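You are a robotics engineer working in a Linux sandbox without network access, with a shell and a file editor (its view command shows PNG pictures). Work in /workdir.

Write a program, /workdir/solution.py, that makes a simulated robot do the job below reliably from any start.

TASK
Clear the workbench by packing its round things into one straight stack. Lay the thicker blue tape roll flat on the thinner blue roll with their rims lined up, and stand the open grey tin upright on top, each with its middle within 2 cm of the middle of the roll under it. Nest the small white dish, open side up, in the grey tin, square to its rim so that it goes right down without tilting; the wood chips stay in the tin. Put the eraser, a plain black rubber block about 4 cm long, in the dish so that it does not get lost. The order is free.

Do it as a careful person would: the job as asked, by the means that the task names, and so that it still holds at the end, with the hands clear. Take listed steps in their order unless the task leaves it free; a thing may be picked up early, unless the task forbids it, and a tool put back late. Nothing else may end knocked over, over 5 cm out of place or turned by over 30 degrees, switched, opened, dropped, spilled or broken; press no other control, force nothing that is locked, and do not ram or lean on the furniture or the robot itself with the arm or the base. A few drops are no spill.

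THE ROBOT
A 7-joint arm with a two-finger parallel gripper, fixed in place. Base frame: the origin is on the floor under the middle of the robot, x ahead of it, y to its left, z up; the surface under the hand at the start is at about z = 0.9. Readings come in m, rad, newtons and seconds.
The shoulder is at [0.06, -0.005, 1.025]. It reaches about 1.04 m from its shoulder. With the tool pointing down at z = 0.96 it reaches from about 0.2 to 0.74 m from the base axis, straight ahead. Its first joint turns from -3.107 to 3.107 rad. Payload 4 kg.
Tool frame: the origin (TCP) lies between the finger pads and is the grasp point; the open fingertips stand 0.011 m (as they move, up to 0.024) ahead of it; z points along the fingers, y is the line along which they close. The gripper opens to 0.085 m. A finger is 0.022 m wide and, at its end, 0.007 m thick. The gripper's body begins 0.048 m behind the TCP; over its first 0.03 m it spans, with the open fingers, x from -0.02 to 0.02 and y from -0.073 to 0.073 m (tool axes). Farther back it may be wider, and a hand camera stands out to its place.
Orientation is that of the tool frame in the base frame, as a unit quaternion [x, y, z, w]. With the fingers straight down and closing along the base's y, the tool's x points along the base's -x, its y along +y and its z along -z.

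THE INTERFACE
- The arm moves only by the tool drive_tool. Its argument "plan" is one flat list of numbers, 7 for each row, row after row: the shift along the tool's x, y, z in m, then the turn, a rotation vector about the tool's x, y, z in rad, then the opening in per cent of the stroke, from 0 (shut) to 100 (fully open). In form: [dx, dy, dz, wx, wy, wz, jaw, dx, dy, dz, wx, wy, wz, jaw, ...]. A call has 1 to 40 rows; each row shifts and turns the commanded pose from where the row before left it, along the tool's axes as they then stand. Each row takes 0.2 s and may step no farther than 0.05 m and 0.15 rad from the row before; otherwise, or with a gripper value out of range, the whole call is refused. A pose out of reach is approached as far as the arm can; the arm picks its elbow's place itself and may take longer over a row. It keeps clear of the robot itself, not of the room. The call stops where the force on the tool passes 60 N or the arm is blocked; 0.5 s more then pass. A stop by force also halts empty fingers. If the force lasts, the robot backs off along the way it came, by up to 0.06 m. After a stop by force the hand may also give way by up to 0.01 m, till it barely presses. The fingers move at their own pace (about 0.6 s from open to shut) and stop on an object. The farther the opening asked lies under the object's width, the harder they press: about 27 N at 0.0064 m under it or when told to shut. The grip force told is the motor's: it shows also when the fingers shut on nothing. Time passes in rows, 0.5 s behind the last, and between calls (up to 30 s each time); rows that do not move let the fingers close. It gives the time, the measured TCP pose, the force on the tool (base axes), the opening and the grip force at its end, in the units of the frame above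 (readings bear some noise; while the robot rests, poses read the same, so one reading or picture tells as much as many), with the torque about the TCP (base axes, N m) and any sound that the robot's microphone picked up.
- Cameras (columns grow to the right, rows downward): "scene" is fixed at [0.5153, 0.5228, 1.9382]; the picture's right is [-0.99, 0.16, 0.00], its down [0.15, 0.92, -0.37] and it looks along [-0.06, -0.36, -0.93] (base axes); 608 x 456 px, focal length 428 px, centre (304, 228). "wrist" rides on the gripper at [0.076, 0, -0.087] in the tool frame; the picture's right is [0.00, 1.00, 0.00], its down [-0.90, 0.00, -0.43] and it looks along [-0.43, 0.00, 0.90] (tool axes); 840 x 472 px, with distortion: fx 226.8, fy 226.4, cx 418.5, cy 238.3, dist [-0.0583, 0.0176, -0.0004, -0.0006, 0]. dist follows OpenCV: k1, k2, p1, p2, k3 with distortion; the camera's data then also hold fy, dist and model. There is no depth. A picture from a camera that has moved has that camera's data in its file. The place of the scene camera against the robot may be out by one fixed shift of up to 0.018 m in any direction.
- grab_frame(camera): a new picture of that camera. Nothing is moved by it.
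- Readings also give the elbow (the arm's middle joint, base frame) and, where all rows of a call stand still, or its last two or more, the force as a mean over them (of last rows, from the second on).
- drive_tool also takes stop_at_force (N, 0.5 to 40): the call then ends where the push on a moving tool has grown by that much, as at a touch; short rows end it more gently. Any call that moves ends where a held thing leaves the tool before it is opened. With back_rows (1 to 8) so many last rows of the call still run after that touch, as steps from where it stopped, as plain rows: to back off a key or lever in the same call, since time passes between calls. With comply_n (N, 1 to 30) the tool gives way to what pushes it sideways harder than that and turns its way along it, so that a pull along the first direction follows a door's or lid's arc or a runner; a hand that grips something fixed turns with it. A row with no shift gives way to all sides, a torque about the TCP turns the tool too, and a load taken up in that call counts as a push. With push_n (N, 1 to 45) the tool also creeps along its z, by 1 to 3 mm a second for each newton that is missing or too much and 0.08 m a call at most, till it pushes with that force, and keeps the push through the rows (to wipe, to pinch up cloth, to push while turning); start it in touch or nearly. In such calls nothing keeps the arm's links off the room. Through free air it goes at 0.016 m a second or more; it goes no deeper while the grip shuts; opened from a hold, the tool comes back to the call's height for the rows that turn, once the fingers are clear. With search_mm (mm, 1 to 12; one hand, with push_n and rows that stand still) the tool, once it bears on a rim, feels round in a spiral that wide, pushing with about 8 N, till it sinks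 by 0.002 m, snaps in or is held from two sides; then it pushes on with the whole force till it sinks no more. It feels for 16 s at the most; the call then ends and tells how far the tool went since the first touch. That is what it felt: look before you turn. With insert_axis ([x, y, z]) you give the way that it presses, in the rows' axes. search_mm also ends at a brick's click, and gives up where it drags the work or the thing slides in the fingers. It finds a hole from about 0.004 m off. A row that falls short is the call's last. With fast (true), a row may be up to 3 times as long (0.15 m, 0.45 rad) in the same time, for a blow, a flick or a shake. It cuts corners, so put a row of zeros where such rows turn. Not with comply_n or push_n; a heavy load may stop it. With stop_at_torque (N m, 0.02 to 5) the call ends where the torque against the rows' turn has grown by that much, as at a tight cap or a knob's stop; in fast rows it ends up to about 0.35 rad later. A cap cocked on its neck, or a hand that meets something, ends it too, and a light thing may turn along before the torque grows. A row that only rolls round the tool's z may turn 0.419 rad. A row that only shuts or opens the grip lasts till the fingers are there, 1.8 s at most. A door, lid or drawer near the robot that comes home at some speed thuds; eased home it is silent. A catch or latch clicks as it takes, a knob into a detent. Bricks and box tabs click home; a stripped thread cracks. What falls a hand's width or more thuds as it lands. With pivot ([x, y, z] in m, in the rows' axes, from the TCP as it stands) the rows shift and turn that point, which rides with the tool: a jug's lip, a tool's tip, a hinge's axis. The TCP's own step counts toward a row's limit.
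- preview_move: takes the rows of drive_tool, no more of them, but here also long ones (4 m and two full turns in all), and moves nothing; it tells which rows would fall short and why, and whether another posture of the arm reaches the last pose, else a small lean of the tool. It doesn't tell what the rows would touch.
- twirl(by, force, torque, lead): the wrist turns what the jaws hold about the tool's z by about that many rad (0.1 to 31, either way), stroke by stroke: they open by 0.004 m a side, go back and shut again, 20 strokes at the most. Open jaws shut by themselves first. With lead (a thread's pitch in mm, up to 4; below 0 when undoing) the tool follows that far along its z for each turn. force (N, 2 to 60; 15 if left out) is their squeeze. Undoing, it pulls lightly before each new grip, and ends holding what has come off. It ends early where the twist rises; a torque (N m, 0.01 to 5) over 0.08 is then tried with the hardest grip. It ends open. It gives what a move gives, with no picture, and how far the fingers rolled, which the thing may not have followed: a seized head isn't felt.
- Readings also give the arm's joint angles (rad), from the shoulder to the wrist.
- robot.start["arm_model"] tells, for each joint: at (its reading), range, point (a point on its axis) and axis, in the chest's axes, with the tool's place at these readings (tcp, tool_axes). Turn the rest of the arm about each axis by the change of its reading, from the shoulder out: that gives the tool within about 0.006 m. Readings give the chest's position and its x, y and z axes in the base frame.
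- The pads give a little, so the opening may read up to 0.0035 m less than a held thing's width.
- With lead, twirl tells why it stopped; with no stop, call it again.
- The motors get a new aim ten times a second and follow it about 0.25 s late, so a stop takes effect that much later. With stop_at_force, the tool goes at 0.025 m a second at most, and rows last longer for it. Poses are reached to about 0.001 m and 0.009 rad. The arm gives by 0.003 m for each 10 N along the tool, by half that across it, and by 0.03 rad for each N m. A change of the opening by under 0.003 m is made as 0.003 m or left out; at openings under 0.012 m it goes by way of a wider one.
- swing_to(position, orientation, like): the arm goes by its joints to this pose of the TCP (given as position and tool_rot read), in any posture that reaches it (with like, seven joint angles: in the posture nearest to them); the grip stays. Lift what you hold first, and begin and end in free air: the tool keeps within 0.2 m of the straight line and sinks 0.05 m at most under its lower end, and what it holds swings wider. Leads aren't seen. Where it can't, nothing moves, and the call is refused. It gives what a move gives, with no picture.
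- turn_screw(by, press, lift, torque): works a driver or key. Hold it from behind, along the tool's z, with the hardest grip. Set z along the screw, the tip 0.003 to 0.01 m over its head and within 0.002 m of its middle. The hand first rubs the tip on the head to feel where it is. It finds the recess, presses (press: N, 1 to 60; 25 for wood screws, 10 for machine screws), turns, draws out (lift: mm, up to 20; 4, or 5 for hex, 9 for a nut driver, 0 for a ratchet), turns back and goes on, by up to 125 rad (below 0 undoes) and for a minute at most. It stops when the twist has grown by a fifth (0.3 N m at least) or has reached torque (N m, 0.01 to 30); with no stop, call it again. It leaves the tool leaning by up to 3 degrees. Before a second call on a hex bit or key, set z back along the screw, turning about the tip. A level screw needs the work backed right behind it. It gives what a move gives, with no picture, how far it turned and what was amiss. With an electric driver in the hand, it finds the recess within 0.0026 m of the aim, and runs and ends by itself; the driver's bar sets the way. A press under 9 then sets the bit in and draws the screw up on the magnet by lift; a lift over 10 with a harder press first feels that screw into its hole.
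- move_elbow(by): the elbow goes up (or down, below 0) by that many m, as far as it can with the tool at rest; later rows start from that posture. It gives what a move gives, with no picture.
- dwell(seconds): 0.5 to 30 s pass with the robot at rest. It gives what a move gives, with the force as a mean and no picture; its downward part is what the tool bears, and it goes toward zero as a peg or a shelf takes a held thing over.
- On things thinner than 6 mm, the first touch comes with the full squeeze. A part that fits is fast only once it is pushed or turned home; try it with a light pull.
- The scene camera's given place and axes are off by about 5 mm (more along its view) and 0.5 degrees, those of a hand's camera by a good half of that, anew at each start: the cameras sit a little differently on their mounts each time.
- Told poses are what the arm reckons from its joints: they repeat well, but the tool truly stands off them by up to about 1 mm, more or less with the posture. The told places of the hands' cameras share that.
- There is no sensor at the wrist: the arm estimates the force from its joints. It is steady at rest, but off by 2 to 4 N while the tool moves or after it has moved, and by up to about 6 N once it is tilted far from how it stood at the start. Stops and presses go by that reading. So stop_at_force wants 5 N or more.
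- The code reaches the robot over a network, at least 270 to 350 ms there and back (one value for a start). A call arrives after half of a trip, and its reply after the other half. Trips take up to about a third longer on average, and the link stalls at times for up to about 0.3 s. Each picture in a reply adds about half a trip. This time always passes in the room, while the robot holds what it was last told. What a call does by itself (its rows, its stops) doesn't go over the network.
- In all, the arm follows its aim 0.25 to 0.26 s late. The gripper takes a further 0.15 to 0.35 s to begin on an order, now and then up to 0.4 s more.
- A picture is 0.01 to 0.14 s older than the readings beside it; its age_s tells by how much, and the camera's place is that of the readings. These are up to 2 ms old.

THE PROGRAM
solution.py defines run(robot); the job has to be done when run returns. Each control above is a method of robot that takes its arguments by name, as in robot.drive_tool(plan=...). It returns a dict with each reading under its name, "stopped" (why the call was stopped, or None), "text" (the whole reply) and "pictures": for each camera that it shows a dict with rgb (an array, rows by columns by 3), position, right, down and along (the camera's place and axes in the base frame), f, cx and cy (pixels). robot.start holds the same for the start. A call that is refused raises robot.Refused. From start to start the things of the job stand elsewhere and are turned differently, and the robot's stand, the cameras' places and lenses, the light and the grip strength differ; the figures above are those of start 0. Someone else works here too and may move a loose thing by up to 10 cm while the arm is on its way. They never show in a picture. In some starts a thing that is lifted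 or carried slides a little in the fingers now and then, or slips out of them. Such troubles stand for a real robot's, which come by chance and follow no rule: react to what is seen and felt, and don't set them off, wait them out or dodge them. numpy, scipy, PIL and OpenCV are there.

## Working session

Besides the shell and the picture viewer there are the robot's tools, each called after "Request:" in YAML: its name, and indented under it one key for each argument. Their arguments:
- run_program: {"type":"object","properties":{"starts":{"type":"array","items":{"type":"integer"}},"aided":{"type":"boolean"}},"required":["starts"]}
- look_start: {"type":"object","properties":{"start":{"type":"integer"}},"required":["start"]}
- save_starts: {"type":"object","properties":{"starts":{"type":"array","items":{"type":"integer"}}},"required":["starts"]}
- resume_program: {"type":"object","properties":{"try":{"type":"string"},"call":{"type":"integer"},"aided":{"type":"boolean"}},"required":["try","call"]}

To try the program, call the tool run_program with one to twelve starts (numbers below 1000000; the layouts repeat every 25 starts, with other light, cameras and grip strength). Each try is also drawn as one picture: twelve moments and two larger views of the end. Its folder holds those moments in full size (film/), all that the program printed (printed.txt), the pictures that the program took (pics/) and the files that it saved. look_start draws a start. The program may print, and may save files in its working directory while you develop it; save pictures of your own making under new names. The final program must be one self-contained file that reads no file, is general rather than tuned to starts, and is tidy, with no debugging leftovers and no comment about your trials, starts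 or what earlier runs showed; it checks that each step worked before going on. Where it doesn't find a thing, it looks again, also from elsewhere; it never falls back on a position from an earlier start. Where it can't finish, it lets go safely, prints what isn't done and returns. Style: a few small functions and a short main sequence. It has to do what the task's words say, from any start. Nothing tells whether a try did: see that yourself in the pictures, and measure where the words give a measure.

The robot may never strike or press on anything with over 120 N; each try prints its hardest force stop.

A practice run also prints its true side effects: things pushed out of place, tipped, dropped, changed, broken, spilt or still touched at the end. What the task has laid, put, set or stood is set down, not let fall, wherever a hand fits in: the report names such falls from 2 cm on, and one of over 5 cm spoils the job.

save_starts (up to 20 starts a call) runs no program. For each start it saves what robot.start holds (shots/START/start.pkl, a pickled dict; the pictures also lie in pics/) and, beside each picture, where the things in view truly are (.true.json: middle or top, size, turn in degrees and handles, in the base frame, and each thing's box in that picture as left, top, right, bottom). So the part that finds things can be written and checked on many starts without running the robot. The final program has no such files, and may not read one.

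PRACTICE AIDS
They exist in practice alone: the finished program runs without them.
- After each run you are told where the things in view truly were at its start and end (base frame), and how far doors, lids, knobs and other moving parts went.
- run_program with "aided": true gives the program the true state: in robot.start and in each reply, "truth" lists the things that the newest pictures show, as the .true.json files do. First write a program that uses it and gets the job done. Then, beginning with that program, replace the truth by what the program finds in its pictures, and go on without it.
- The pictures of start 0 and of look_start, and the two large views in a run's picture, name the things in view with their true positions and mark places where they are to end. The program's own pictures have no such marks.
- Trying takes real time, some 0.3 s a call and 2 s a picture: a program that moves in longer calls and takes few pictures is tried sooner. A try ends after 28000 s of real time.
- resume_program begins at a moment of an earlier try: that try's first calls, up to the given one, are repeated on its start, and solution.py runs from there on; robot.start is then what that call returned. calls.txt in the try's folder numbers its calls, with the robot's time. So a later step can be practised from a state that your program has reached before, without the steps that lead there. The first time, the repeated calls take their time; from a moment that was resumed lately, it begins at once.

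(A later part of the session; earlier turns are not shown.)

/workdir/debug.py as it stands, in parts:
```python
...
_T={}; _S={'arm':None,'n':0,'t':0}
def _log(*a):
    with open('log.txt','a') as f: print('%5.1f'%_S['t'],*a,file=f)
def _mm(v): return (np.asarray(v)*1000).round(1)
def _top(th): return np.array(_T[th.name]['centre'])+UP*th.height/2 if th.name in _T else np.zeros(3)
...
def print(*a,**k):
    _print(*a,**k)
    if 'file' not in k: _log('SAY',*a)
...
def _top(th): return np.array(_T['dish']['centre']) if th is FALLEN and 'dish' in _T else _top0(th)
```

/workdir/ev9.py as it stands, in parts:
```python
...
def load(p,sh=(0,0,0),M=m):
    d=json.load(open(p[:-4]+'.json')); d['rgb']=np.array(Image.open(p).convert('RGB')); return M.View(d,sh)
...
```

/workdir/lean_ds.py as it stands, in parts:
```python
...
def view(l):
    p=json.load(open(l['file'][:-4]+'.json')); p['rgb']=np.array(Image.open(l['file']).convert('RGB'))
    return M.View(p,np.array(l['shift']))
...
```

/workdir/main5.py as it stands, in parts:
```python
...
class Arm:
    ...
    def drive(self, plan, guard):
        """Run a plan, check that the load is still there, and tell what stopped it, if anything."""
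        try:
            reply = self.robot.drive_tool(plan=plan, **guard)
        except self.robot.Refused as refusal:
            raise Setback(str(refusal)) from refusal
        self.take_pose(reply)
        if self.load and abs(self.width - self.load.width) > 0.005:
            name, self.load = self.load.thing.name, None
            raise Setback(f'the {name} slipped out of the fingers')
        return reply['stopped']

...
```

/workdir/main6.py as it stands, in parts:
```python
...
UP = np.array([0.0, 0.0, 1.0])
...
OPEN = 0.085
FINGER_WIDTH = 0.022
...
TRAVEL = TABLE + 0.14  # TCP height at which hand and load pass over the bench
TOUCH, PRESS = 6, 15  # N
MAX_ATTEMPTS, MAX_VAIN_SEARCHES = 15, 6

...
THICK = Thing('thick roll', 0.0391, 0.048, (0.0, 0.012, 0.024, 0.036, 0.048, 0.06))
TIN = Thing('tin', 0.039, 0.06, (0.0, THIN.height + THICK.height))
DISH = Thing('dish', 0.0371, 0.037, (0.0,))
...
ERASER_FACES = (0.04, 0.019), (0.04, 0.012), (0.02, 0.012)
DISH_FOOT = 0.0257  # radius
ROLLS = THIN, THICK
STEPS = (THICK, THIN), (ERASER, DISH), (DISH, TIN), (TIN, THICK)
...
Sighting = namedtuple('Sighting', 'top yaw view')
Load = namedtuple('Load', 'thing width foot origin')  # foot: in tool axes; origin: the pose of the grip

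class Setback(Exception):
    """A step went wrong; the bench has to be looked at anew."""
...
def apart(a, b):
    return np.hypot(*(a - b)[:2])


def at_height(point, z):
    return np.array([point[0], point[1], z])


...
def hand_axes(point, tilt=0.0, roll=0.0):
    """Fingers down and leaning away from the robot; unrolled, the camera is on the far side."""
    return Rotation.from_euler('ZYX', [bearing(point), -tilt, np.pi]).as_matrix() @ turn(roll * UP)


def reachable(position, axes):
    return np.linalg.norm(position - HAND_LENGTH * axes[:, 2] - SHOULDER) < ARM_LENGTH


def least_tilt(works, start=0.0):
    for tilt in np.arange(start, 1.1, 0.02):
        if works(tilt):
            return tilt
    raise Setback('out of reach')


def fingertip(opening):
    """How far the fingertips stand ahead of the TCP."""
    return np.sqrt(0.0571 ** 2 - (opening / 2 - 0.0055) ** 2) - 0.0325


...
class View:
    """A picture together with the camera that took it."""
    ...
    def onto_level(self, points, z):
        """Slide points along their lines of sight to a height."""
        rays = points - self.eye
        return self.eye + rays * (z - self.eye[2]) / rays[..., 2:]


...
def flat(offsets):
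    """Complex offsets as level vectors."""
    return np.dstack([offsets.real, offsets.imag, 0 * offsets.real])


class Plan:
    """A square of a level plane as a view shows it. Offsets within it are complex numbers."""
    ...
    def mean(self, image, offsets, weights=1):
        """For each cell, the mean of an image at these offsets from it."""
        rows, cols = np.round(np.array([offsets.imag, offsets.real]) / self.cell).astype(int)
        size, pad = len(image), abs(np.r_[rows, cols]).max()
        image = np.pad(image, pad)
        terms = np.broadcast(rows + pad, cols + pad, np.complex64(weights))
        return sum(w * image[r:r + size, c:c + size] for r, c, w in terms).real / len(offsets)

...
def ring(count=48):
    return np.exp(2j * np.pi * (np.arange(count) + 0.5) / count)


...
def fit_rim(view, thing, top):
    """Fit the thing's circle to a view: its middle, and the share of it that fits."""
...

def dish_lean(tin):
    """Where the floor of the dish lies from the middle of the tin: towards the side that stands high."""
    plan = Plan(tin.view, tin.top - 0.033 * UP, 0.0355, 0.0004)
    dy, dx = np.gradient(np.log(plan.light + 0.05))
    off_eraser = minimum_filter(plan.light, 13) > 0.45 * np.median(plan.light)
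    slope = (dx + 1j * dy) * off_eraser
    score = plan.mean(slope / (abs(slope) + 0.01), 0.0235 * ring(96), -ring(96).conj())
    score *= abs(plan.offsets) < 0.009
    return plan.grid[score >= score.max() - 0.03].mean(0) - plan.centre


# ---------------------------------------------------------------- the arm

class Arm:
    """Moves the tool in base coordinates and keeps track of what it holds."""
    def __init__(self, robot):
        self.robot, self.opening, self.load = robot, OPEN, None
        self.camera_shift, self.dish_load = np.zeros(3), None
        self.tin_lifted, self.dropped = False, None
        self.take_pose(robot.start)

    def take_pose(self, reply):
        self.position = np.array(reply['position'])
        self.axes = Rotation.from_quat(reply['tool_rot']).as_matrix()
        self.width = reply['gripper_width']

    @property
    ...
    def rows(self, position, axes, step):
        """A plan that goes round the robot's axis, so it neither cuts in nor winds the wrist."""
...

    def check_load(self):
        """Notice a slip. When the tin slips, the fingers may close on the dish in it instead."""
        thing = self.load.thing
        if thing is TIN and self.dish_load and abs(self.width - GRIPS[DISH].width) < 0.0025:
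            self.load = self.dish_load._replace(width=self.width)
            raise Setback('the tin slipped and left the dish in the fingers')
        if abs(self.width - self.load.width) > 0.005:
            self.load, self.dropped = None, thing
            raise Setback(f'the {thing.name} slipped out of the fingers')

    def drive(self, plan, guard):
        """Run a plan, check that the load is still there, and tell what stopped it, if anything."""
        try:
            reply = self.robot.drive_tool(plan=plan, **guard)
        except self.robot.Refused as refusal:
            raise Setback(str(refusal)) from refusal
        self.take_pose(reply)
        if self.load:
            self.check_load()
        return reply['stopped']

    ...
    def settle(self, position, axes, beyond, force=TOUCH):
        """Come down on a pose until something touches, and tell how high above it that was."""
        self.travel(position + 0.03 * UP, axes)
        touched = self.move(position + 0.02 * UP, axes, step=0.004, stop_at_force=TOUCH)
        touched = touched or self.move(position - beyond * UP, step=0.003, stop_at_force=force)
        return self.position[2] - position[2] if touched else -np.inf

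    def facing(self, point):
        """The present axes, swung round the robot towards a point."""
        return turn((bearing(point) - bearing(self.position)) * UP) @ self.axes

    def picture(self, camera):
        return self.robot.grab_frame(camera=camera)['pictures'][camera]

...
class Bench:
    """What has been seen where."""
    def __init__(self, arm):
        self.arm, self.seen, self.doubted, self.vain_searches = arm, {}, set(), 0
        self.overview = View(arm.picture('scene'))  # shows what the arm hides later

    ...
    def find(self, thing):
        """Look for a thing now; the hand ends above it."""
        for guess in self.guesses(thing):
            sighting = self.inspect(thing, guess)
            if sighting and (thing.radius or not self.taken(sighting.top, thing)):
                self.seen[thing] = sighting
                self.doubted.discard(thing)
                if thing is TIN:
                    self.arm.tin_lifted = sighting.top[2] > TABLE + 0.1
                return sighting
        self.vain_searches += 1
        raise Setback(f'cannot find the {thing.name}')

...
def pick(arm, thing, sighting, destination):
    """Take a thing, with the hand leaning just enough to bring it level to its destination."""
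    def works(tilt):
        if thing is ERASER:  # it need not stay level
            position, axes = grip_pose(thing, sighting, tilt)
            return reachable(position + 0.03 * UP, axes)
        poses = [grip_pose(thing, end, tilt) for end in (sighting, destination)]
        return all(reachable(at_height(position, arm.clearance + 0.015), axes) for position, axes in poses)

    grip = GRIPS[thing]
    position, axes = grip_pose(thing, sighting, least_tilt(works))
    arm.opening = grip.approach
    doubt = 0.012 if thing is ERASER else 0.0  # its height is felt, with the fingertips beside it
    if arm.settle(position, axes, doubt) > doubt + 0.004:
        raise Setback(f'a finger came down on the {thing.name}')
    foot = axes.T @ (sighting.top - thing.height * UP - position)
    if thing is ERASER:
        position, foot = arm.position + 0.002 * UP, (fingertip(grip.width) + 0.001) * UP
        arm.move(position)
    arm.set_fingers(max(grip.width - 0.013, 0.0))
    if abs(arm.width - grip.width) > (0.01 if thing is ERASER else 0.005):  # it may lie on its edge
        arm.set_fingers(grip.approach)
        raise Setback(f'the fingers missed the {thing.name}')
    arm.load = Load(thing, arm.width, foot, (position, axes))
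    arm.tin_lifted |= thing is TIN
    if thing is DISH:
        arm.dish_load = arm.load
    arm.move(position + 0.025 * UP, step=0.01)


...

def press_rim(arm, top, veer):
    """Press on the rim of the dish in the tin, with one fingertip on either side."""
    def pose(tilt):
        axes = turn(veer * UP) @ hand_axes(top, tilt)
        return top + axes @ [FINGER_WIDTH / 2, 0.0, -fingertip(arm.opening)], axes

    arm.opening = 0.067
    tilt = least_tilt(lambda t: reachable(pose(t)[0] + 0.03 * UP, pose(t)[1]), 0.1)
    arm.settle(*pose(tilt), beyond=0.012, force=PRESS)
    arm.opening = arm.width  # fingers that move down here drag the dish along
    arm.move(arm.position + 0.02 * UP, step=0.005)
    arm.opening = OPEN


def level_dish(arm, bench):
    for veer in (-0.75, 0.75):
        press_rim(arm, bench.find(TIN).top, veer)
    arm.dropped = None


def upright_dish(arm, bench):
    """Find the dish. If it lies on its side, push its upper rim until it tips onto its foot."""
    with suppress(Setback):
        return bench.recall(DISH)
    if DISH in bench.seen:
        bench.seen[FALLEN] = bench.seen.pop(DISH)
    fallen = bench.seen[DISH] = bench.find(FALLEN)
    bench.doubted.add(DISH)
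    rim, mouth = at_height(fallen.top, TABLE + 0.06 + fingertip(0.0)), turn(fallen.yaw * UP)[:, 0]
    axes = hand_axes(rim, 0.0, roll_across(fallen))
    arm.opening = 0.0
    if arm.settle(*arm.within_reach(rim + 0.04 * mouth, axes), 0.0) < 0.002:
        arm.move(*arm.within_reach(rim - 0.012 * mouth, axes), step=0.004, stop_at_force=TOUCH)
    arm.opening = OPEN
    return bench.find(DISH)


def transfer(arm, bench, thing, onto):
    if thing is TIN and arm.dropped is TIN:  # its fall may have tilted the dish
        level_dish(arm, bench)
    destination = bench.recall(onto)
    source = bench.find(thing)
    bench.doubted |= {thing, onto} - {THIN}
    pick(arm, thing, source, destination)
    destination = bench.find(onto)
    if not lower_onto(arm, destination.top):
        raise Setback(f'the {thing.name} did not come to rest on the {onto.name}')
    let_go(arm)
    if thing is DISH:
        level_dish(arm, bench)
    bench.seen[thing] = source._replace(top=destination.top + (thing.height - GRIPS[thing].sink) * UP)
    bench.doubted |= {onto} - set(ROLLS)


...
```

Request:
resume_program:
  try: "054_start2000"
  call: 87
  aided: true

```text
start 2000: the program ran to its end; ended at 216 s after 42 calls; force stops 0; side effects: none; picture: runs/074_start2000/film.png
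truly, at the start (base frame, m): blue masking tape roll middle [0.48, 0.37, 0.971], turned -45.0 degrees; masking tape middle [0.699, 0.198, 0.912], turned 42.0 degrees; scrap tin middle [0.664, -0.084, 0.93], turned -63.0 degrees; white oil dish middle [0.62, 0.041, 0.918], turned 40.0 degrees; black eraser middle [0.303, 0.592, 0.914], turned -39.0 degrees; fret spacing card middle [0.425, 0.211, 0.902], turned -107.0 degrees; mahogany offcut middle [0.228, 0.282, 0.933], turned -90.0 degrees; blue pencil middle [0.381, 0.32, 0.906], turned -117.0 degrees; wooden handscrew clamp middle [0.438, 0.387, 0.925], turned -108.0 degrees; inner handscrew handle middle [0.38, 0.39, 0.927], turned to -0.0 degrees (shut 0.0, open 360.0); outer handscrew handle middle [0.553, 0.333, 0.926], turned to -0.0 degrees (shut 0.0, open 360.0); wood chip middle [0.648, -0.092, 0.908], turned -63.0 degrees; handscrew jaw middle [0.49, 0.386, 0.925], turned to -0.0 degrees (shut -12.0, open 38.0); wood chip middle [0.664, -0.084, 0.908], turned -59.0 degrees
truly, at the end (base frame, m): blue masking tape roll middle [0.702, 0.199, 0.949], turned -67.0 degrees; masking tape middle [0.699, 0.198, 0.912], turned 42.0 degrees; scrap tin middle [0.665, -0.083, 0.93], turned -58.0 degrees; white oil dish middle [0.666, -0.081, 0.933], turned 45.0 degrees; black eraser middle [0.665, -0.079, 0.925], turned -170.0 degrees; fret spacing card middle [0.425, 0.211, 0.902], turned -107.0 degrees; outer handscrew handle middle [0.553, 0.333, 0.926], turned to -0.0 degrees (shut 0.0, open 360.0)
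truly, parts that move: inner handscrew handle turns from 0 (shut) to 360 (open) degrees: -0 at the start, -0 to -0 on the way, -0 at the end; outer handscrew handle turns from 0 (shut) to 360 (open) degrees: -0 at the start, -0 to -0 on the way, -0 at the end; handscrew jaw turns from -12 (shut) to 38 (open) degrees: -0 at the start, -0 to -0 on the way, -0 at the end
start rel [-1.  1. 16.] tilt 2 yaw -11.9 foot/top [0.926, 0.966] tin [0.664, -0.085, 0.93]
 rock 1.7 rel [ 0.  2. 16.] tilt 3 yaw -11.9 foot/top [0.925, 0.967] tin [0.667, -0.085, 0.93]
 rock -0.6 rel [ 0. -3. 16.] tilt 6 yaw -10.9 foot/top [0.922, 0.97] tin [0.666, -0.084, 0.93]
 rock 6.1 rel [ 0. -3. 16.] tilt 5 yaw -9.9 foot/top [0.923, 0.968] tin [0.671, -0.085, 0.93]
 rock -0.0 rel [-1. -2. 16.] tilt 5 yaw -9.9 foot/top [0.923, 0.969] tin [0.671, -0.085, 0.93]
 rock -0.7 rel [ 0.  3. 16.] tilt 7 yaw -6.9 foot/top [0.921, 0.97] tin [0.674, -0.086, 0.93]
 rock 4.6 rel [ 0.  1. 15.] tilt 4 yaw -5.9 foot/top [0.923, 0.967] tin [0.669, -0.084, 0.93]
tilt 0.00
 push [ 0.5 -0.8 -0.7] [0.8, -0.7, 39.8] rel [ 1.  1. 14.] tilt 4 yaw -4.9 foot/top [0.922, 0.965] tin [0.669, -0.084, 0.93] 
 push [ 0.2 -0.7 -1.6] [1.2, 0.6, 39.3] rel [ 1.  1. 12.] tilt 5 yaw -2.9 foot/top [0.92, 0.965] tin [0.669, -0.084, 0.93] 
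 push [-0.2 -2.  -9.8] [0.9, -0.2, 39.6] rel [0. 1. 4.] tilt 5 yaw 0.1 foot/top [0.912, 0.957] tin [0.669, -0.084, 0.93] 
 push [ -0.2  -2.1 -10.9] [2.6, 0.1, 39.4] rel [0. 1. 3.] tilt 5 yaw 0.1 foot/top [0.911, 0.956] tin [0.669, -0.084, 0.93] 
 out rel [1. 2. 3.] tilt 5 yaw 0.1 foot/top [0.911, 0.956] tin [0.665, -0.083, 0.93]
```

Request:
resume_program:
  try: "055_start3028"
  call: 85
  aided: true

```text
start 3028: the program ran to its end; ended at 229 s after 40 calls; force stops 0; side effects: eraser is still touched; picture: runs/075_start3028/film.png
truly, at the start (base frame, m): blue masking tape roll middle [0.445, 0.405, 0.971], turned -45.0 degrees; masking tape middle [0.585, 0.184, 0.912], turned 29.0 degrees; scrap tin middle [0.732, -0.032, 0.93], turned 10.0 degrees; white oil dish middle [0.496, -0.001, 0.918], turned 3.0 degrees; black eraser middle [0.268, 0.627, 0.914], turned -39.0 degrees
truly, at the end (base frame, m): blue masking tape roll middle [0.585, 0.186, 0.949], turned -65.0 degrees; masking tape middle [0.585, 0.184, 0.912], turned 29.0 degrees; scrap tin middle [0.732, -0.033, 0.93], turned 19.0 degrees; white oil dish middle [0.732, -0.033, 0.932], turned 19.0 degrees; black eraser middle [0.73, -0.034, 0.923], turned -163.0 degrees
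truly, parts that move: outer handscrew handle turns from 0 (shut) to 360 (open) degrees: -0 at the start, -0 to -0 on the way, -0 at the end
start rel [ 0.  1. 15.] tilt 1 yaw -10.0 foot/top [0.926, 0.965] tin [0.732, -0.033, 0.93]
 rock 1.4 rel [ 0.  1. 15.] tilt 3 yaw -9.0 foot/top [0.925, 0.966] tin [0.734, -0.034, 0.93]
 rock -0.3 rel [ 0. -2. 15.] tilt 6 yaw -5.0 foot/top [0.923, 0.967] tin [0.733, -0.033, 0.93]
 rock -0.5 rel [ 2.  2. 13.] tilt 5 yaw -2.0 foot/top [0.92, 0.966] tin [0.736, -0.033, 0.93]
 rock -0.1 rel [ 1.  0. 12.] tilt 1 yaw 0.0 foot/top [0.923, 0.961] tin [0.735, -0.033, 0.93]
 rock -0.3 rel [ 0.  0. 12.] tilt 1 yaw 0.0 foot/top [0.923, 0.961] tin [0.736, -0.033, 0.93]
 rock -0.0 rel [ 0.  0. 12.] tilt 1 yaw 0.0 foot/top [0.923, 0.961] tin [0.734, -0.033, 0.93]
tilt 0.10
 push [ 0.1 -0.2 -6.1] [2.6, -0.1, 38.9] rel [0. 0. 7.] tilt 1 yaw 0.0 foot/top [0.918, 0.956] tin [0.734, -0.033, 0.93] 
 push [ 1.3 -0.2 -9. ] [3.2, -0.5, 38.4] rel [0. 0. 5.] tilt 0 yaw 0.0 foot/top [0.917, 0.954] tin [0.734, -0.033, 0.93] 
 push [  1.    0.1 -11. ] [2.2, -0.5, 39.3] rel [0. 0. 4.] tilt 1 yaw 0.0 foot/top [0.914, 0.953] tin [0.733, -0.033, 0.93] 
 push [  0.8  -0.  -12.9] [4.6, 0.4, 39.9] rel [-1.  0.  2.] tilt 2 yaw 0.0 foot/top [0.912, 0.953] tin [0.733, -0.033, 0.93] 
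 out rel [-1.  0.  2.] tilt 3 yaw 0.0 foot/top [0.911, 0.953] tin [0.733, -0.033, 0.93]
```

```bash
cd /workdir && tail -12 runs/075_start3028/log.txt | cut -c1-220; python3 - <<'EOF'
import json,glob,numpy as np
import main6 as M
r=[]
for f in sorted(glob.glob('shots/*/pics/000_scene.true.json')):
    s=int(f.split('/')[1]); d=json.load(open(f)); d=d if isinstance(d,list) else d.get('things',d)
    for t in d:
        if t['name']=='scrap tin' and s<25:
            c=np.array(t['centre']); p=M.at_height(c,0.965)
            tl=M.least_tilt(lambda a:M.reachable(p,M.hand_axes(p,a)))
            r.append((round(M.apart(c,M.SHOULDER),3),round(tl,2),s))
print(sorted(r))
EOF
```

```text
199.8   mv 25   [0.7494 0.0026 1.0014] F [0.8, -0.5, -1.0] w 0.0 g 33.1 held None j [ 0.1  1.   0.4  0.5 -0.3  1.6  0.1]  
202.3   mv 26 G [0.7402 0.0034 0.9853] F [2.6, 0.2, 3.8] w 0.0 g 33.4 held None j [ 0.1  0.9  0.4  0.6 -0.3  1.5  0.1]  
204.3   mv 27   [0.7391 0.0038 0.9952] F [0.7, 0.2, -1.2] w 0.0 g 32.9 held None j [ 0.1  0.9  0.4  0.6 -0.3  1.6  0.1]  
206.1   mv 29   [ 0.742  -0.0337  1.004 ] F [0.3, 0.5, -0.6] w 0.0 g 33.6 held None j [ 0.   0.9  0.4  0.5 -0.3  1.6  0.1]  
209.6   mv 30 G [ 0.7421 -0.0329  0.9646] F [-0.7, 0.8, 0.4] w 0.0 g 32.8 held None j [ 0.1  0.9  0.4  0.7 -0.3  1.5  0.1] stopped in row 13: the force on the tool changed by as much  
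213.5   mv 31   [ 0.7426 -0.0336  0.9592] F [2.6, -0.1, 38.9] w 0.0 g 34.3 held None j [ 0.   1.   0.4  0.6 -0.3  1.5  0.1]  
217.9   mv 33   [ 0.7438 -0.0336  0.9563] F [3.2, -0.5, 38.4] w 0.0 g 34.0 held None j [ 0.   1.1  0.4  0.4 -0.3  1.7  0.1]  
222.3   mv 35   [ 0.7435 -0.0333  0.9543] F [2.2, -0.5, 39.3] w 0.0 g 33.9 held None j [-0.   1.1  0.4  0.3 -0.3  1.8  0.1]  
226.8   mv 37   [ 0.7433 -0.0334  0.9524] F [4.6, 0.4, 39.9] w 0.0 g 33.4 held None j [-0.   1.2  0.4  0.1 -0.3  1.9  0. ]  
228.7   mv 39   [ 0.7428 -0.0334  0.9523] F [9.1, 0.5, 27.1] w 0.0 g 34.2 held None j [-0.   1.2  0.4  0.  -0.4  1.9  0. ]  [('out of reach, approached as far as the arm can', 'row 2 (row 2: joint 4 at its end (1 is at t
228.7 END cpu 0 thick roll [0.585, 0.186, 0.949] t0 | thin roll [0.585, 0.184, 0.912] t0 | tin [0.733, -0.033, 0.93] t0 | dish [0.732, -0.033, 0.932] t3 | eraser [0.731, -0.034, 0.923] t3
228.7 RESULT thick roll [ 0.  2. 37.] t0 tin [ 148. -219.  -19.] t0 dish [-1.  0.  2.] t3 eraser [-1. -1. -9.] t3
[(np.float64(0.457), np.float64(0.0), 15), (np.float64(0.516), np.float64(0.0), 1), (np.float64(0.523), np.float64(0.0), 2), (np.float64(0.571), np.float64(0.0), 20), (np.float64(0.572), np.float64(0.0), 18), (np.float64(0.578), np.float64(0.0), 11), (np.float64(0.601), np.float64(0.0), 8), (np.float64(0.606), np.float64(0.0), 14), (np.float64(0.609), np.float64(0.0), 0), (np.float64(0.612), np.float64(0.0), 5), (np.float64(0.643), np.float64(0.0), 4), (np.float64(0.647), np.float64(0.0), 23), (np.float64(0.664), np.float64(0.0), 10), (np.float64(0.669), np.float64(0.0), 6), (np.float64(0.673), np.float64(0.02), 3), (np.float64(0.676), np.float64(0.04), 12), (np.float64(0.682), np.float64(0.04), 24), (np.float64(0.687), np.float64(0.06), 19), (np.float64(0.689), np.float64(0.08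), 16), (np.float64(0.698), np.float64(0.1), 21), (np.float64(0.721), np.float64(0.18), 22), (np.float64(0.731), np.float64(0.2), 17), (np.float64(0.738), np.float64(0.22), 13), (np.float64(0.739), np.float64(0.22), 7), (np.float64(0.746), np.float64(0.24), 9)]
```

```bash
cd /workdir && python3 - <<'EOF'
s=open('main6.py').read()
def rep(a,b,n=1):
    global s
    assert s.count(a)==n,(a,s.count(a))
    s=s.replace(a,b)
def cut(a,b,new):
    global s
    i=s.index(a); j=s.index(b,i); s=s[:i]+new+s[j:]
rep("TOUCH, PRESS = 6, 15  # N\nMAX_ATTEMPTS, MAX_VAIN_SEARCHES = 15, 6",
    "TOUCH, PRESS, PUSH = 6, 20, 40  # N\nMAX_ATTEMPTS, MAX_VAIN_SEARCHES, MAX_PRESSES = 15, 6, 30")
rep("DISH_FOOT = 0.0257  # radius\n","DISH_FOOT, DISH_FLOOR = 0.0257, 0.0235  # radii, outside and inside\nRIGHT_DOWN = 0.008  # how far the dish's rim is under the tin's when it has reached the chips\n")
cut("def dish_lean(tin):","\n\n# ---------------------------------------------------------------- the arm",
'''def dish_lean(tin, sunk):
    """How far the dish's floor is off the middle of its rim; it is off towards the side that stands high."""
    rim = tin.top - sunk * UP
    rim = tin.view.onto_level(fit_rim(tin.view, DISH, rim)[0], rim[2])
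    plan = Plan(tin.view, rim - 0.033 * UP, DISH_FLOOR + 0.012, 0.0004)
    dy, dx = np.gradient(np.log(plan.light + 0.05))
    off_eraser = minimum_filter(plan.light, 13) > 0.45 * np.median(plan.light)
    slope = (dx + 1j * dy) * off_eraser
    score = plan.mean(slope / (abs(slope) + 0.01), DISH_FLOOR * ring(96), -ring(96).conj())
    score *= abs(plan.offsets) < 0.009
    return plan.offsets[score >= score.max() - 0.03].mean()
''')
rep('''        self.camera_shift, self.dish_load = np.zeros(3), None
        self.tin_lifted, self.dropped = False, None
''','''        self.camera_shift, self.tin_lifted = np.zeros(3), False
''')
rep("        self.width = reply['gripper_width']\n","        self.width, self.force = reply['gripper_width'], np.array(reply['contact_force'])\n")
cut("    def check_load(self):","    def drive(self, plan, guard):","")
rep('''        if self.load:
            self.check_load()
''','''        if self.load and abs(self.width - self.load.width) > 0.005:
            lost, self.load = self.load.thing, None
            raise Setback(f'the {lost.name} slipped out of the fingers')
''')
rep('''    def facing(self, point):
''','''    def push_down_to(self, z):
        """Bear down with shut fingers, giving way sideways; back off, and tell the height reached."""
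        for force in (PUSH / 4, PUSH / 2, PUSH * 3 / 4, *[PUSH] * 8):
            aside = self.axes.T @ at_height(0.0004 * self.force, 0.0)
            self.drive(aside.tolist() + [0.0] * 32, {'push_n': force, 'insert_axis': (-self.axes[2]).tolist()})
            if self.position[2] < z:
                break
        reached = self.position[2]
        self.drive(self.rows(self.position + 0.05 * UP, self.axes, 0.02), {})
        return reached

    def facing(self, point):
''')
rep("        self.overview = View(","        self.dish_sunk, self.presses = 0.0, 0\n        self.overview = View(")
rep('''    if thing is DISH:
        arm.dish_load = arm.load
''','')
rep("Load = namedtuple('Load', 'thing width foot origin')","Load = namedtuple('Load', 'thing width foot origin')")
cut("def press_rim(arm, top, veer):","def upright_dish(arm, bench):",
'''def tip_pose(point, ahead):
    """The shut fingers, leaning, with their tips on a point that is so far ahead of their low edge."""
    def pose(tilt):
        axes = hand_axes(point, tilt)
        return point + axes @ [FINGER_WIDTH / 2 - ahead, 0.0, -fingertip(0.0)], axes

    def works(tilt):
        position, axes = pose(tilt)
        return reachable(at_height(position, TRAVEL - 0.025), axes)

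    return pose(least_tilt(works, 0.1))


def press_rim(arm, tin, side):
    """Press one side of the dish's rim, and tell whether it went down flush with the tin's."""
    arm.opening = 0.0
    height = arm.settle(*tip_pose(tin.top + flat(0.036 * side)[0, 0], 0.006), 0.012, PRESS)
    arm.opening = OPEN
    return abs(height) < 0.002


def push_dish(arm, tin, offset, depth):
    """Push on the eraser in the dish until the dish has sunk to a depth; tell how far it has."""
    arm.opening = 0.0
    flush, axes = tip_pose(tin.top + flat(offset)[0, 0] - 0.023 * UP, 0.0)
    if not -0.012 < arm.settle(flush, axes, 0.012) < 0.016:
        raise Setback('the fingers missed the dish')
    reached = arm.push_down_to(flush[2] - depth)
    arm.opening = OPEN
    return flush[2] - reached


def seat_dish(arm, bench):
    """The dish is a tight fit. Rock it until no side stands up any more, then push it down in stages."""
    pressed = None
    while bench.dish_sunk < RIGHT_DOWN and bench.presses < MAX_PRESSES:
        bench.presses += 1
        tin = bench.find(TIN)
        lean = dish_lean(tin, bench.dish_sunk)
        side = np.exp(1j * np.angle(lean))
        flush = pressed and abs(lean - max((lean / pressed).real, 0) * pressed) < 0.001
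        if flush or bench.dish_sunk > 0.002:
            depth = min(bench.dish_sunk + 0.0035, RIGHT_DOWN)
            bench.dish_sunk = max(push_dish(arm, tin, side * min(4 * abs(lean), 0.009), depth), 0.0)
            pressed = None
        else:
            pressed = side if press_rim(arm, tin, side) else None


''')
rep('''    if thing is TIN and arm.dropped is TIN:  # its fall may have tilted the dish
        level_dish(arm, bench)
''','''    if thing is TIN:
        seat_dish(arm, bench)
''')
rep('''    if thing is DISH:
        level_dish(arm, bench)
''','')
open('main6.py','w').write(s)
EOF
cat > dbg6.py <<'EOF'
_dl=dish_lean
def dish_lean(tin,sunk):
    r=_dl(tin,sunk); d,t=_T['dish'],_T['tin']; rel=_mm(np.subtract(d['centre'],t['centre']))
    _log('LEAN %.1f,%.1f sunk %.1f true %s t%d yaw %.0f tinerr %s'%(r.real*1000,r.imag*1000,sunk*1000,rel,d['tilt'],(d['yaw']-t['yaw']+180/14)%(360/14)-180/14,_mm(tin.top-_top(TIN))[:2])); return r
_pr=press_rim
def press_rim(a,t,s):
    r=_pr(a,t,s); _log('RIM',r); return r
_pd=push_dish
def push_dish(a,t,o,d):
    n=_S['n']; r=_pd(a,t,o,d); _log('PUSH %.1f of %.1f calls %d'%(r*1000,d*1000,_S['n']-n)); return r
EOF
cat > exp14.py <<'EOF'
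def _run(robot):
    arm = Arm(robot); bench=Bench(arm)
    arm.picture('wrist')
    bench.seen[THICK]=Sighting(np.array([0.,0,0]),0,None)
    bench.seen[TIN]=Sighting(_top(TIN),0,None)
    seat_dish(arm,bench)
    tin=bench.find(TIN); dish_lean(tin,bench.dish_sunk)
EOF
cat main6.py debug.py dbg6.py exp14.py > solution.py; python3 -c "import main6"
```

```text
(no output)
```

Request:
resume_program:
  try: "055_start3028"
  call: 85
  aided: true

```text
start 3028: the program ran to its end; ended at 341 s after 106 calls; force stops 0; side effects: none; picture: runs/076_start3028/film.png
truly, at the start (base frame, m): blue masking tape roll middle [0.445, 0.405, 0.971], turned -45.0 degrees; masking tape middle [0.585, 0.184, 0.912], turned 29.0 degrees; scrap tin middle [0.732, -0.032, 0.93], turned 10.0 degrees; white oil dish middle [0.496, -0.001, 0.918], turned 3.0 degrees; black eraser middle [0.268, 0.627, 0.914], turned -39.0 degrees
truly, at the end (base frame, m): blue masking tape roll middle [0.585, 0.186, 0.949], turned -65.0 degrees; masking tape middle [0.585, 0.184, 0.912], turned 29.0 degrees; scrap tin middle [0.729, -0.03, 0.93], turned 15.0 degrees; white oil dish middle [0.729, -0.029, 0.932], turned 15.0 degrees; black eraser middle [0.728, -0.03, 0.924], turned -168.0 degrees; fret spacing card middle [0.389, 0.246, 0.902], turned -107.0 degrees; outer handscrew handle middle [0.518, 0.369, 0.926], turned to -0.0 degrees (shut 0.0, open 360.0)
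truly, parts that move: outer handscrew handle turns from 0 (shut) to 360 (open) degrees: -0 at the start, -0 to -0 on the way, -0 at the end; handscrew jaw turns from -12 (shut) to 38 (open) degrees: -0 at the start, -0 to -0 on the way, -0 at the end; inner handscrew handle turns from 0 (shut) to 360 (open) degrees: -0 at the start, -0 to -0 on the way, -0 at the end; blue bar clamp handle turns from 0 (shut) to 360 (open) degrees: -0 at the start, -0 to -0 on the way, -0 at the end; blue bar clamp jaw slides from 0 (shut) to 420 (open) mm: 0 at the start, 0 to 0 on the way, 0 at the end
```

Request:
resume_program:
  try: "053_start590"
  call: 90
  aided: true

```text
start 590: the program crashed; ended at 308 s after 98 calls; force stops 0; side effects: none; picture: runs/077_start590/film.png
truly, at the start (base frame, m): blue masking tape roll middle [0.445, 0.405, 0.971], turned -45.0 degrees; masking tape middle [0.682, 0.098, 0.912], turned 50.0 degrees; scrap tin middle [0.517, 0.015, 0.93], turned -174.0 degrees; white oil dish middle [0.458, 0.124, 0.918], turned -143.0 degrees; black eraser middle [0.268, 0.627, 0.914], turned -39.0 degrees; inner handscrew handle middle [0.345, 0.425, 0.927], turned to -0.0 degrees (shut 0.0, open 360.0); blue pencil middle [0.346, 0.356, 0.906], turned -117.0 degrees; wooden handscrew clamp middle [0.402, 0.422, 0.925], turned -108.0 degrees; mahogany offcut middle [0.193, 0.317, 0.933], turned -90.0 degrees; fret spacing card middle [0.389, 0.246, 0.902], turned -107.0 degrees; handscrew jaw middle [0.455, 0.421, 0.925], turned to -0.0 degrees (shut -12.0, open 38.0); outer handscrew handle middle [0.518, 0.369, 0.926], turned to -0.0 degrees (shut 0.0, open 360.0); spiral notepad middle [0.301, 0.464, 0.905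], turned -111.0 degrees; loose ebony fretboard middle [0.233, 0.518, 0.912], turned -132.0 degrees; green bench mat middle [0.212, 0.519, 0.901], turned -45.0 degrees; small glue bottle middle [0.211, 0.555, 0.911], turned -133.0 degrees
truly, at the end (base frame, m): blue masking tape roll middle [0.681, 0.098, 0.949], turned -80.0 degrees; masking tape middle [0.682, 0.098, 0.912], turned 50.0 degrees; scrap tin middle [0.515, 0.014, 0.93], turned -174.0 degrees; white oil dish middle [0.515, 0.015, 0.937], turned -148.0 degrees; black eraser middle [0.514, 0.016, 0.929], turned -159.0 degrees
truly, parts that move: inner handscrew handle turns from 0 (shut) to 360 (open) degrees: -0 at the start, -0 to -0 on the way, 0 at the end; handscrew jaw turns from -12 (shut) to 38 (open) degrees: -0 at the start, -0 to -0 on the way, -0 at the end; outer handscrew handle turns from 0 (shut) to 360 (open) degrees: -0 at the start, -0 to -0 on the way, -0 at the end; blue bar clamp pad slides from 0 (shut) to 25 (open) mm: -0 at the start, -0 to -0 on the way, -0 at the end; blue bar clamp jaw slides from 0 (shut) to 420 (open) mm: 0 at the start, 0 to 0 on the way, 0 at the end; blue bar clamp handle turns from 0 (shut) to 360 (open) degrees: -0 at the start, -0 to -0 on the way, -0 at the end; vice jaw slides from 0 (shut) to 130 (open) mm: 14 at the start, 14 to 14 on the way, 14 at the end; grey bar clamp pad slides from 0 (shut) to 25 (open) mm: 0 at the start, 0 to 0 on the way, 0 at the end
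Traceback (most recent call last):
  File "solution.py", line 822, in run
    try: _run(_Robot(robot))
         ~~~~^^^^^^^^^^^^^^^
  File "solution.py", line 845, in _run
    seat_dish(arm,bench)
    ~~~~~~~~~^^^^^^^^^^^
  File "solution.py", line 659, in seat_dish
    tin = bench.find(TIN)
  File "solution.py", line 791, in _f
    _S['want']=th.name; n=_S['n']; r=_find(s,th)
                                     ~~~~~^^^^^^
  File "solution.py", line 534, in find
    raise Setback(f'cannot find the {thing.name}')
<run_path>.Setback: cannot find the tin
```

```bash
cd /workdir && for d in $(ls -d runs/* | tail -2); do echo == $d; grep -E "LEAN|RIM|PUSH|SAY|FOUND" $d/log.txt | cut -c1-110 | sed 's/FOUND tin.*err/ F/'; done; grep -B12 -m1 PUSH $d/log.txt | cut -c1-150
```

```text
== runs/076_start3028
166.3  F [ 2.   1.7 -0. ] chips 0.00 dark 0.22 calls 2
166.3 LEAN -0.1,0.8 sunk 0.0 true [ 0.  1. 15.] t1 yaw -10 tinerr [2.  1.7]
174.1 RIM True
178.1  F [ 1.4 -0.5 -0. ] chips 0.00 dark 0.22 calls 4
178.1 LEAN 0.8,-2.4 sunk 0.0 true [ 0. -2. 16.] t5 yaw -10 tinerr [ 1.4 -0.5]
186.5 RIM True
190.7  F [ 0.9  2.4 -0. ] chips 0.00 dark 0.21 calls 4
190.7 LEAN 0.0,3.9 sunk 0.0 true [-1.  3. 16.] t8 yaw -7 tinerr [0.9 2.4]
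198.6 RIM True
203.2  F [ 1.6 -0.5 -0. ] chips 0.00 dark 0.22 calls 4
203.2 LEAN 0.0,-2.5 sunk 0.0 true [ 0. -2. 15.] t5 yaw -5 tinerr [ 1.6 -0.5]
211.7 RIM True
215.9  F [ 1.5  2.1 -0. ] chips 0.00 dark 0.22 calls 4
215.9 LEAN 1.3,1.6 sunk 0.0 true [ 1.  2. 13.] t3 yaw -1 tinerr [1.5 2.1]
224.7 RIM True
229.4  F [ 1.1  0.6 -0. ] chips 0.00 dark 0.21 calls 4
229.4 LEAN -0.7,-0.7 sunk 0.0 true [ 0. -1. 12.] t1 yaw 0 tinerr [1.1 0.6]
251.0 PUSH 4.1 of 3.5 calls 10
254.7  F [ 1.6  1.  -0. ] chips 0.00 dark 0.20 calls 3
254.7 LEAN 1.1,-0.1 sunk 4.1 true [1. 0. 6.] t2 yaw 0 tinerr [1.6 1. ]
281.4 PUSH 8.3 of 7.6 calls 12
340.4  F [ 0.9 -1.7 -0. ] chips 0.00 dark 0.19 calls 42
340.4 LEAN 0.6,0.2 sunk 8.3 true [0. 1. 2.] t1 yaw 0 tinerr [ 0.9 -1.7]
== runs/077_start590
165.2  F [ 0.7 -0.2 -0. ] chips 0.00 dark 0.19 calls 2
165.2 LEAN 0.5,4.3 sunk 0.0 true [ 0.  3. 11.] t10 yaw -1 tinerr [ 0.7 -0.2]
173.3 RIM True
176.2  F [ 0.6 -1.  -0. ] chips 0.00 dark 0.16 calls 3
176.2 LEAN 0.2,1.4 sunk 0.0 true [ 0.  1. 10.] t3 yaw 0 tinerr [ 0.6 -1. ]
193.7 PUSH 4.0 of 3.5 calls 8
176.2 FOUND tin [0.5176 0.014  0.96  ] err [ 0.6 -1.  -0. ] chips 0.00 dark 0.16 calls 3
176.2    fit dish moved [ 0.   0.  -7.1] err [ 0.6 -1.9 -5.6] share 1.00
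176.2 LEAN 0.2,1.4 sunk 0.0 true [ 0.  1. 10.] t3 yaw 0 tinerr [ 0.6 -1. ]
178.2   mv 11   [0.5274 0.0198 1.0386] F [-0.7, -1.3, 1.4] w 0.0 g 35.4 held None j [ 0.6  0.4  0.8  1.5 -0.3  1.3  0.3]  
182.0   mv 12 G [0.5267 0.02   0.9817] F [-0.6, -2.0, 0.7] w 0.0 g 35.3 held None j [ 0.6  0.4  0.8  1.6 -0.4  1.1  0.4]  
184.8   mv 13 G [0.526  0.0196 0.9622] F [-0.1, -1.7, 1.4] w 0.0 g 35.3 held None j [ 0.6  0.5  0.8  1.7 -0.4  1.1  0.4] stopped in row 9: the force o
184.8 SETTLE -0.1 -
186.6   mv 14   [0.5261 0.0195 0.9617] F [-1.9, -1.6, 11.1] w 0.0 g 34.9 held None j [ 0.6  0.5  0.8  1.7 -0.4  1.1  0.4]  
188.5   mv 15   [0.5263 0.0191 0.9606] F [-2.6, -0.2, 19.5] w 0.0 g 33.8 held None j [ 0.6  0.5  0.8  1.7 -0.4  1.   0.4]  
190.3   mv 16   [0.5267 0.0186 0.9597] F [-3.9, -0.6, 30.2] w 0.0 g 33.7 held None j [ 0.6  0.5  0.8  1.7 -0.4  1.   0.4]  
192.2   mv 17   [0.527  0.0182 0.9583] F [-3.3, 0.0, 39.2] w 0.0 g 34.1 held None j [ 0.6  0.5  0.8  1.7 -0.4  1.   0.4]  
193.7   mv 18   [0.5234 0.0189 0.9865] F [-1.5, -1.0, -0.6] w 0.0 g 35.6 held None j [ 0.6  0.4  0.8  1.7 -0.3  1.1  0.3]  
193.7 PUSH 4.0 of 3.5 calls 8
```

```bash
cd /workdir && cat lean_ds.py | head -40; grep -A14 "PUSH 8.3" runs/076_start3028/log.txt | grep -v " mv " | cut -c1-130;  grep "fit tin" runs/077_start590/log.txt | cut -c1-130; ls runs/077_start590/pics | grep png | tr '\n' ' '; ls runs/076_start3028/pics | grep png | tr '\n' ' '
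```

```text
import json,glob,os,pickle,numpy as np
from PIL import Image
import main as M
def run_pics(d):
    fs=[f for f in glob.glob(d+'/pics/*.png') if not os.path.basename(f).startswith('000_')]
    fs.sort(key=lambda f:int(os.path.basename(f).split('_')[0]))
    L=[json.loads(l) for l in open(d+'/pics.jsonl')]
    if len(fs)!=len(L): return []
    for f,l in zip(fs,L): l['file']=f
    return L
def view(l):
    p=json.load(open(l['file'][:-4]+'.json')); p['rgb']=np.array(Image.open(l['file']).convert('RGB'))
    return M.View(p,np.array(l['shift']))
if __name__=='__main__':
    out=[]
    for d in sorted(glob.glob('runs/0*')):
        if int(d[5:8])<20 or not os.path.exists(d+'/pics.jsonl'): continue
        for l in run_pics(d):
            T=l['truth']
            if l['cam']!='wrist' or l['held'] or 'dish' not in T or 'tin' not in T or l.get('want')!='tin' or not any(l['shift']): continue
            c,t=np.array(T['dish']['centre']),np.array(T['tin']['centre'])
            if np.linalg.norm(c-t)>0.025 or T['tin']['tilt']>2: continue
            R,p=np.array(l['R']),np.array(l['p']); eye=p+R@M.CAMERA
            ray=t+[0,0,.03]-eye
            if np.degrees(np.arccos(ray@R[:,2]/np.linalg.norm(ray)))>8 or np.linalg.norm(ray)>0.27: continue
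            l['obl']=np.degrees(np.arccos(-ray[2]/np.linalg.norm(ray)))
            out.append(l)
    pickle.dump(out,open('lean.pkl','wb'))
    print(len(out),np.bincount([l['truth']['dish']['tilt'] for l in out]),np.histogram([l['obl'] for l in out],range(0,50,5))[0])
281.4 PUSH 8.3 of 7.6 calls 12
284.7    fit tin moved [ -2.2   1.5 -10.3] err [ -1.    2.5 -10.3] share 0.55
290.1    fit tin moved [  0.2  -0.6 -23.2] err [  1.8   1.3 -23.2] share 0.93
296.2    fit tin moved [-2.8 -0.7  1.1] err [-143.1  201.2    1.1] share 0.53
303.0    fit tin moved [-1.2  1.9 -8.4] err [-0.7  3.9 -8.4] share 0.53
165.2    fit tin moved [  0.7   1.3 -16.3] err [  0.7  -0.2 -16.3] share 0.97
176.2    fit tin moved [ -0.    0.7 -15.9] err [  0.6  -1.  -15.9] share 0.97
196.9    fit tin moved [ -0.5  -0.1 -19.8] err [  0.6  -1.6 -19.8] share 0.93
201.2    fit tin moved [  0.1  -0.  -19.6] err [  0.7  -1.5 -19.6] share 0.96
211.1    fit tin moved [  0.9   0.7 -19.4] err [  0.4  -1.3 -19.4] share 0.95
215.4    fit tin moved [ 1.7 -1.3  2.1] err [151.7  78.7   2.1] share 0.51
235.8    fit tin moved [  1.    0.3 -19.7] err [  0.5  -1.7 -19.7] share 0.97
240.1    fit tin moved [ 1.5 -1.5  1.9] err [151.5  80.    1.9] share 0.53
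250.9    fit tin moved [  0.8   0.6 -19.4] err [  0.5  -1.7 -19.4] share 0.92
260.6    fit tin moved [1.6 1.5 1.4] err [151.2  83.7   1.4] share 0.47
284.5    fit tin moved [ -0.3   1.  -19.6] err [  0.3  -1.3 -19.6] share 0.97
294.3    fit tin moved [  0.8   0.2 -20. ] err [  0.5  -1.1 -20. ] share 0.90
116_wrist.png 117_scene.png 118_wrist.png 120_wrist.png 127_wrist.png 140_wrist.png 142_wrist.png 144_wrist.png 146_wrist.png 148_wrist.png 150_scene.png 152_wrist.png 154_wrist.png 156_wrist.png 158_wrist.png 161_wrist.png 163_wrist.png 165_wrist.png 167_wrist.png 170_wrist.png 172_wrist.png 174_wrist.png 176_wrist.png 178_wrist.png 181_wrist.png 183_wrist.png 185_wrist.png 187_wrist.png 189_wrist.png 191_wrist.png 194_wrist.png 196_wrist.png 198_wrist.png 200_wrist.png 203_wrist.png 205_wrist.png 207_wrist.png 209_wrist.png 212_wrist.png 214_wrist.png 216_wrist.png 218_wrist.png 220_wrist.png 222_wrist.png 225_wrist.png 109_wrist.png 110_scene.png 111_wrist.png 113_wrist.png 121_wrist.png 129_wrist.png 137_wrist.png 145_wrist.png 153_wrist.png 168_wrist.png 185_wrist.png 187_wrist.png 189_wrist.png 191_wrist.png 194_wrist.png 196_wrist.png 197_scene.png 199_wrist.png 201_wrist.png 203_wrist.png 205_wrist.png 207_wrist.png 210_wrist.png 212_wrist.png 214_wrist.png 216_wrist.png 218_wrist.png 221_wrist.png 223_wrist.png 225_wrist.png 227_wrist.png 
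```

```bash
cd /workdir && python3 - <<'EOF'
from PIL import Image
fs=['076_start3028/pics/153','076_start3028/pics/168','076_start3028/pics/185','077_start590/pics/140']
out=Image.new('RGB',(1400,350))
for i,n in enumerate(fs):
    im=Image.open(f'runs/{n}_wrist.png').convert('RGB').crop((338,50,498,210)).resize((350,350),Image.BICUBIC)
    out.paste(im,(350*i,0))
out.save('v/sunk.png')
EOF
```

```text
(no output)
```

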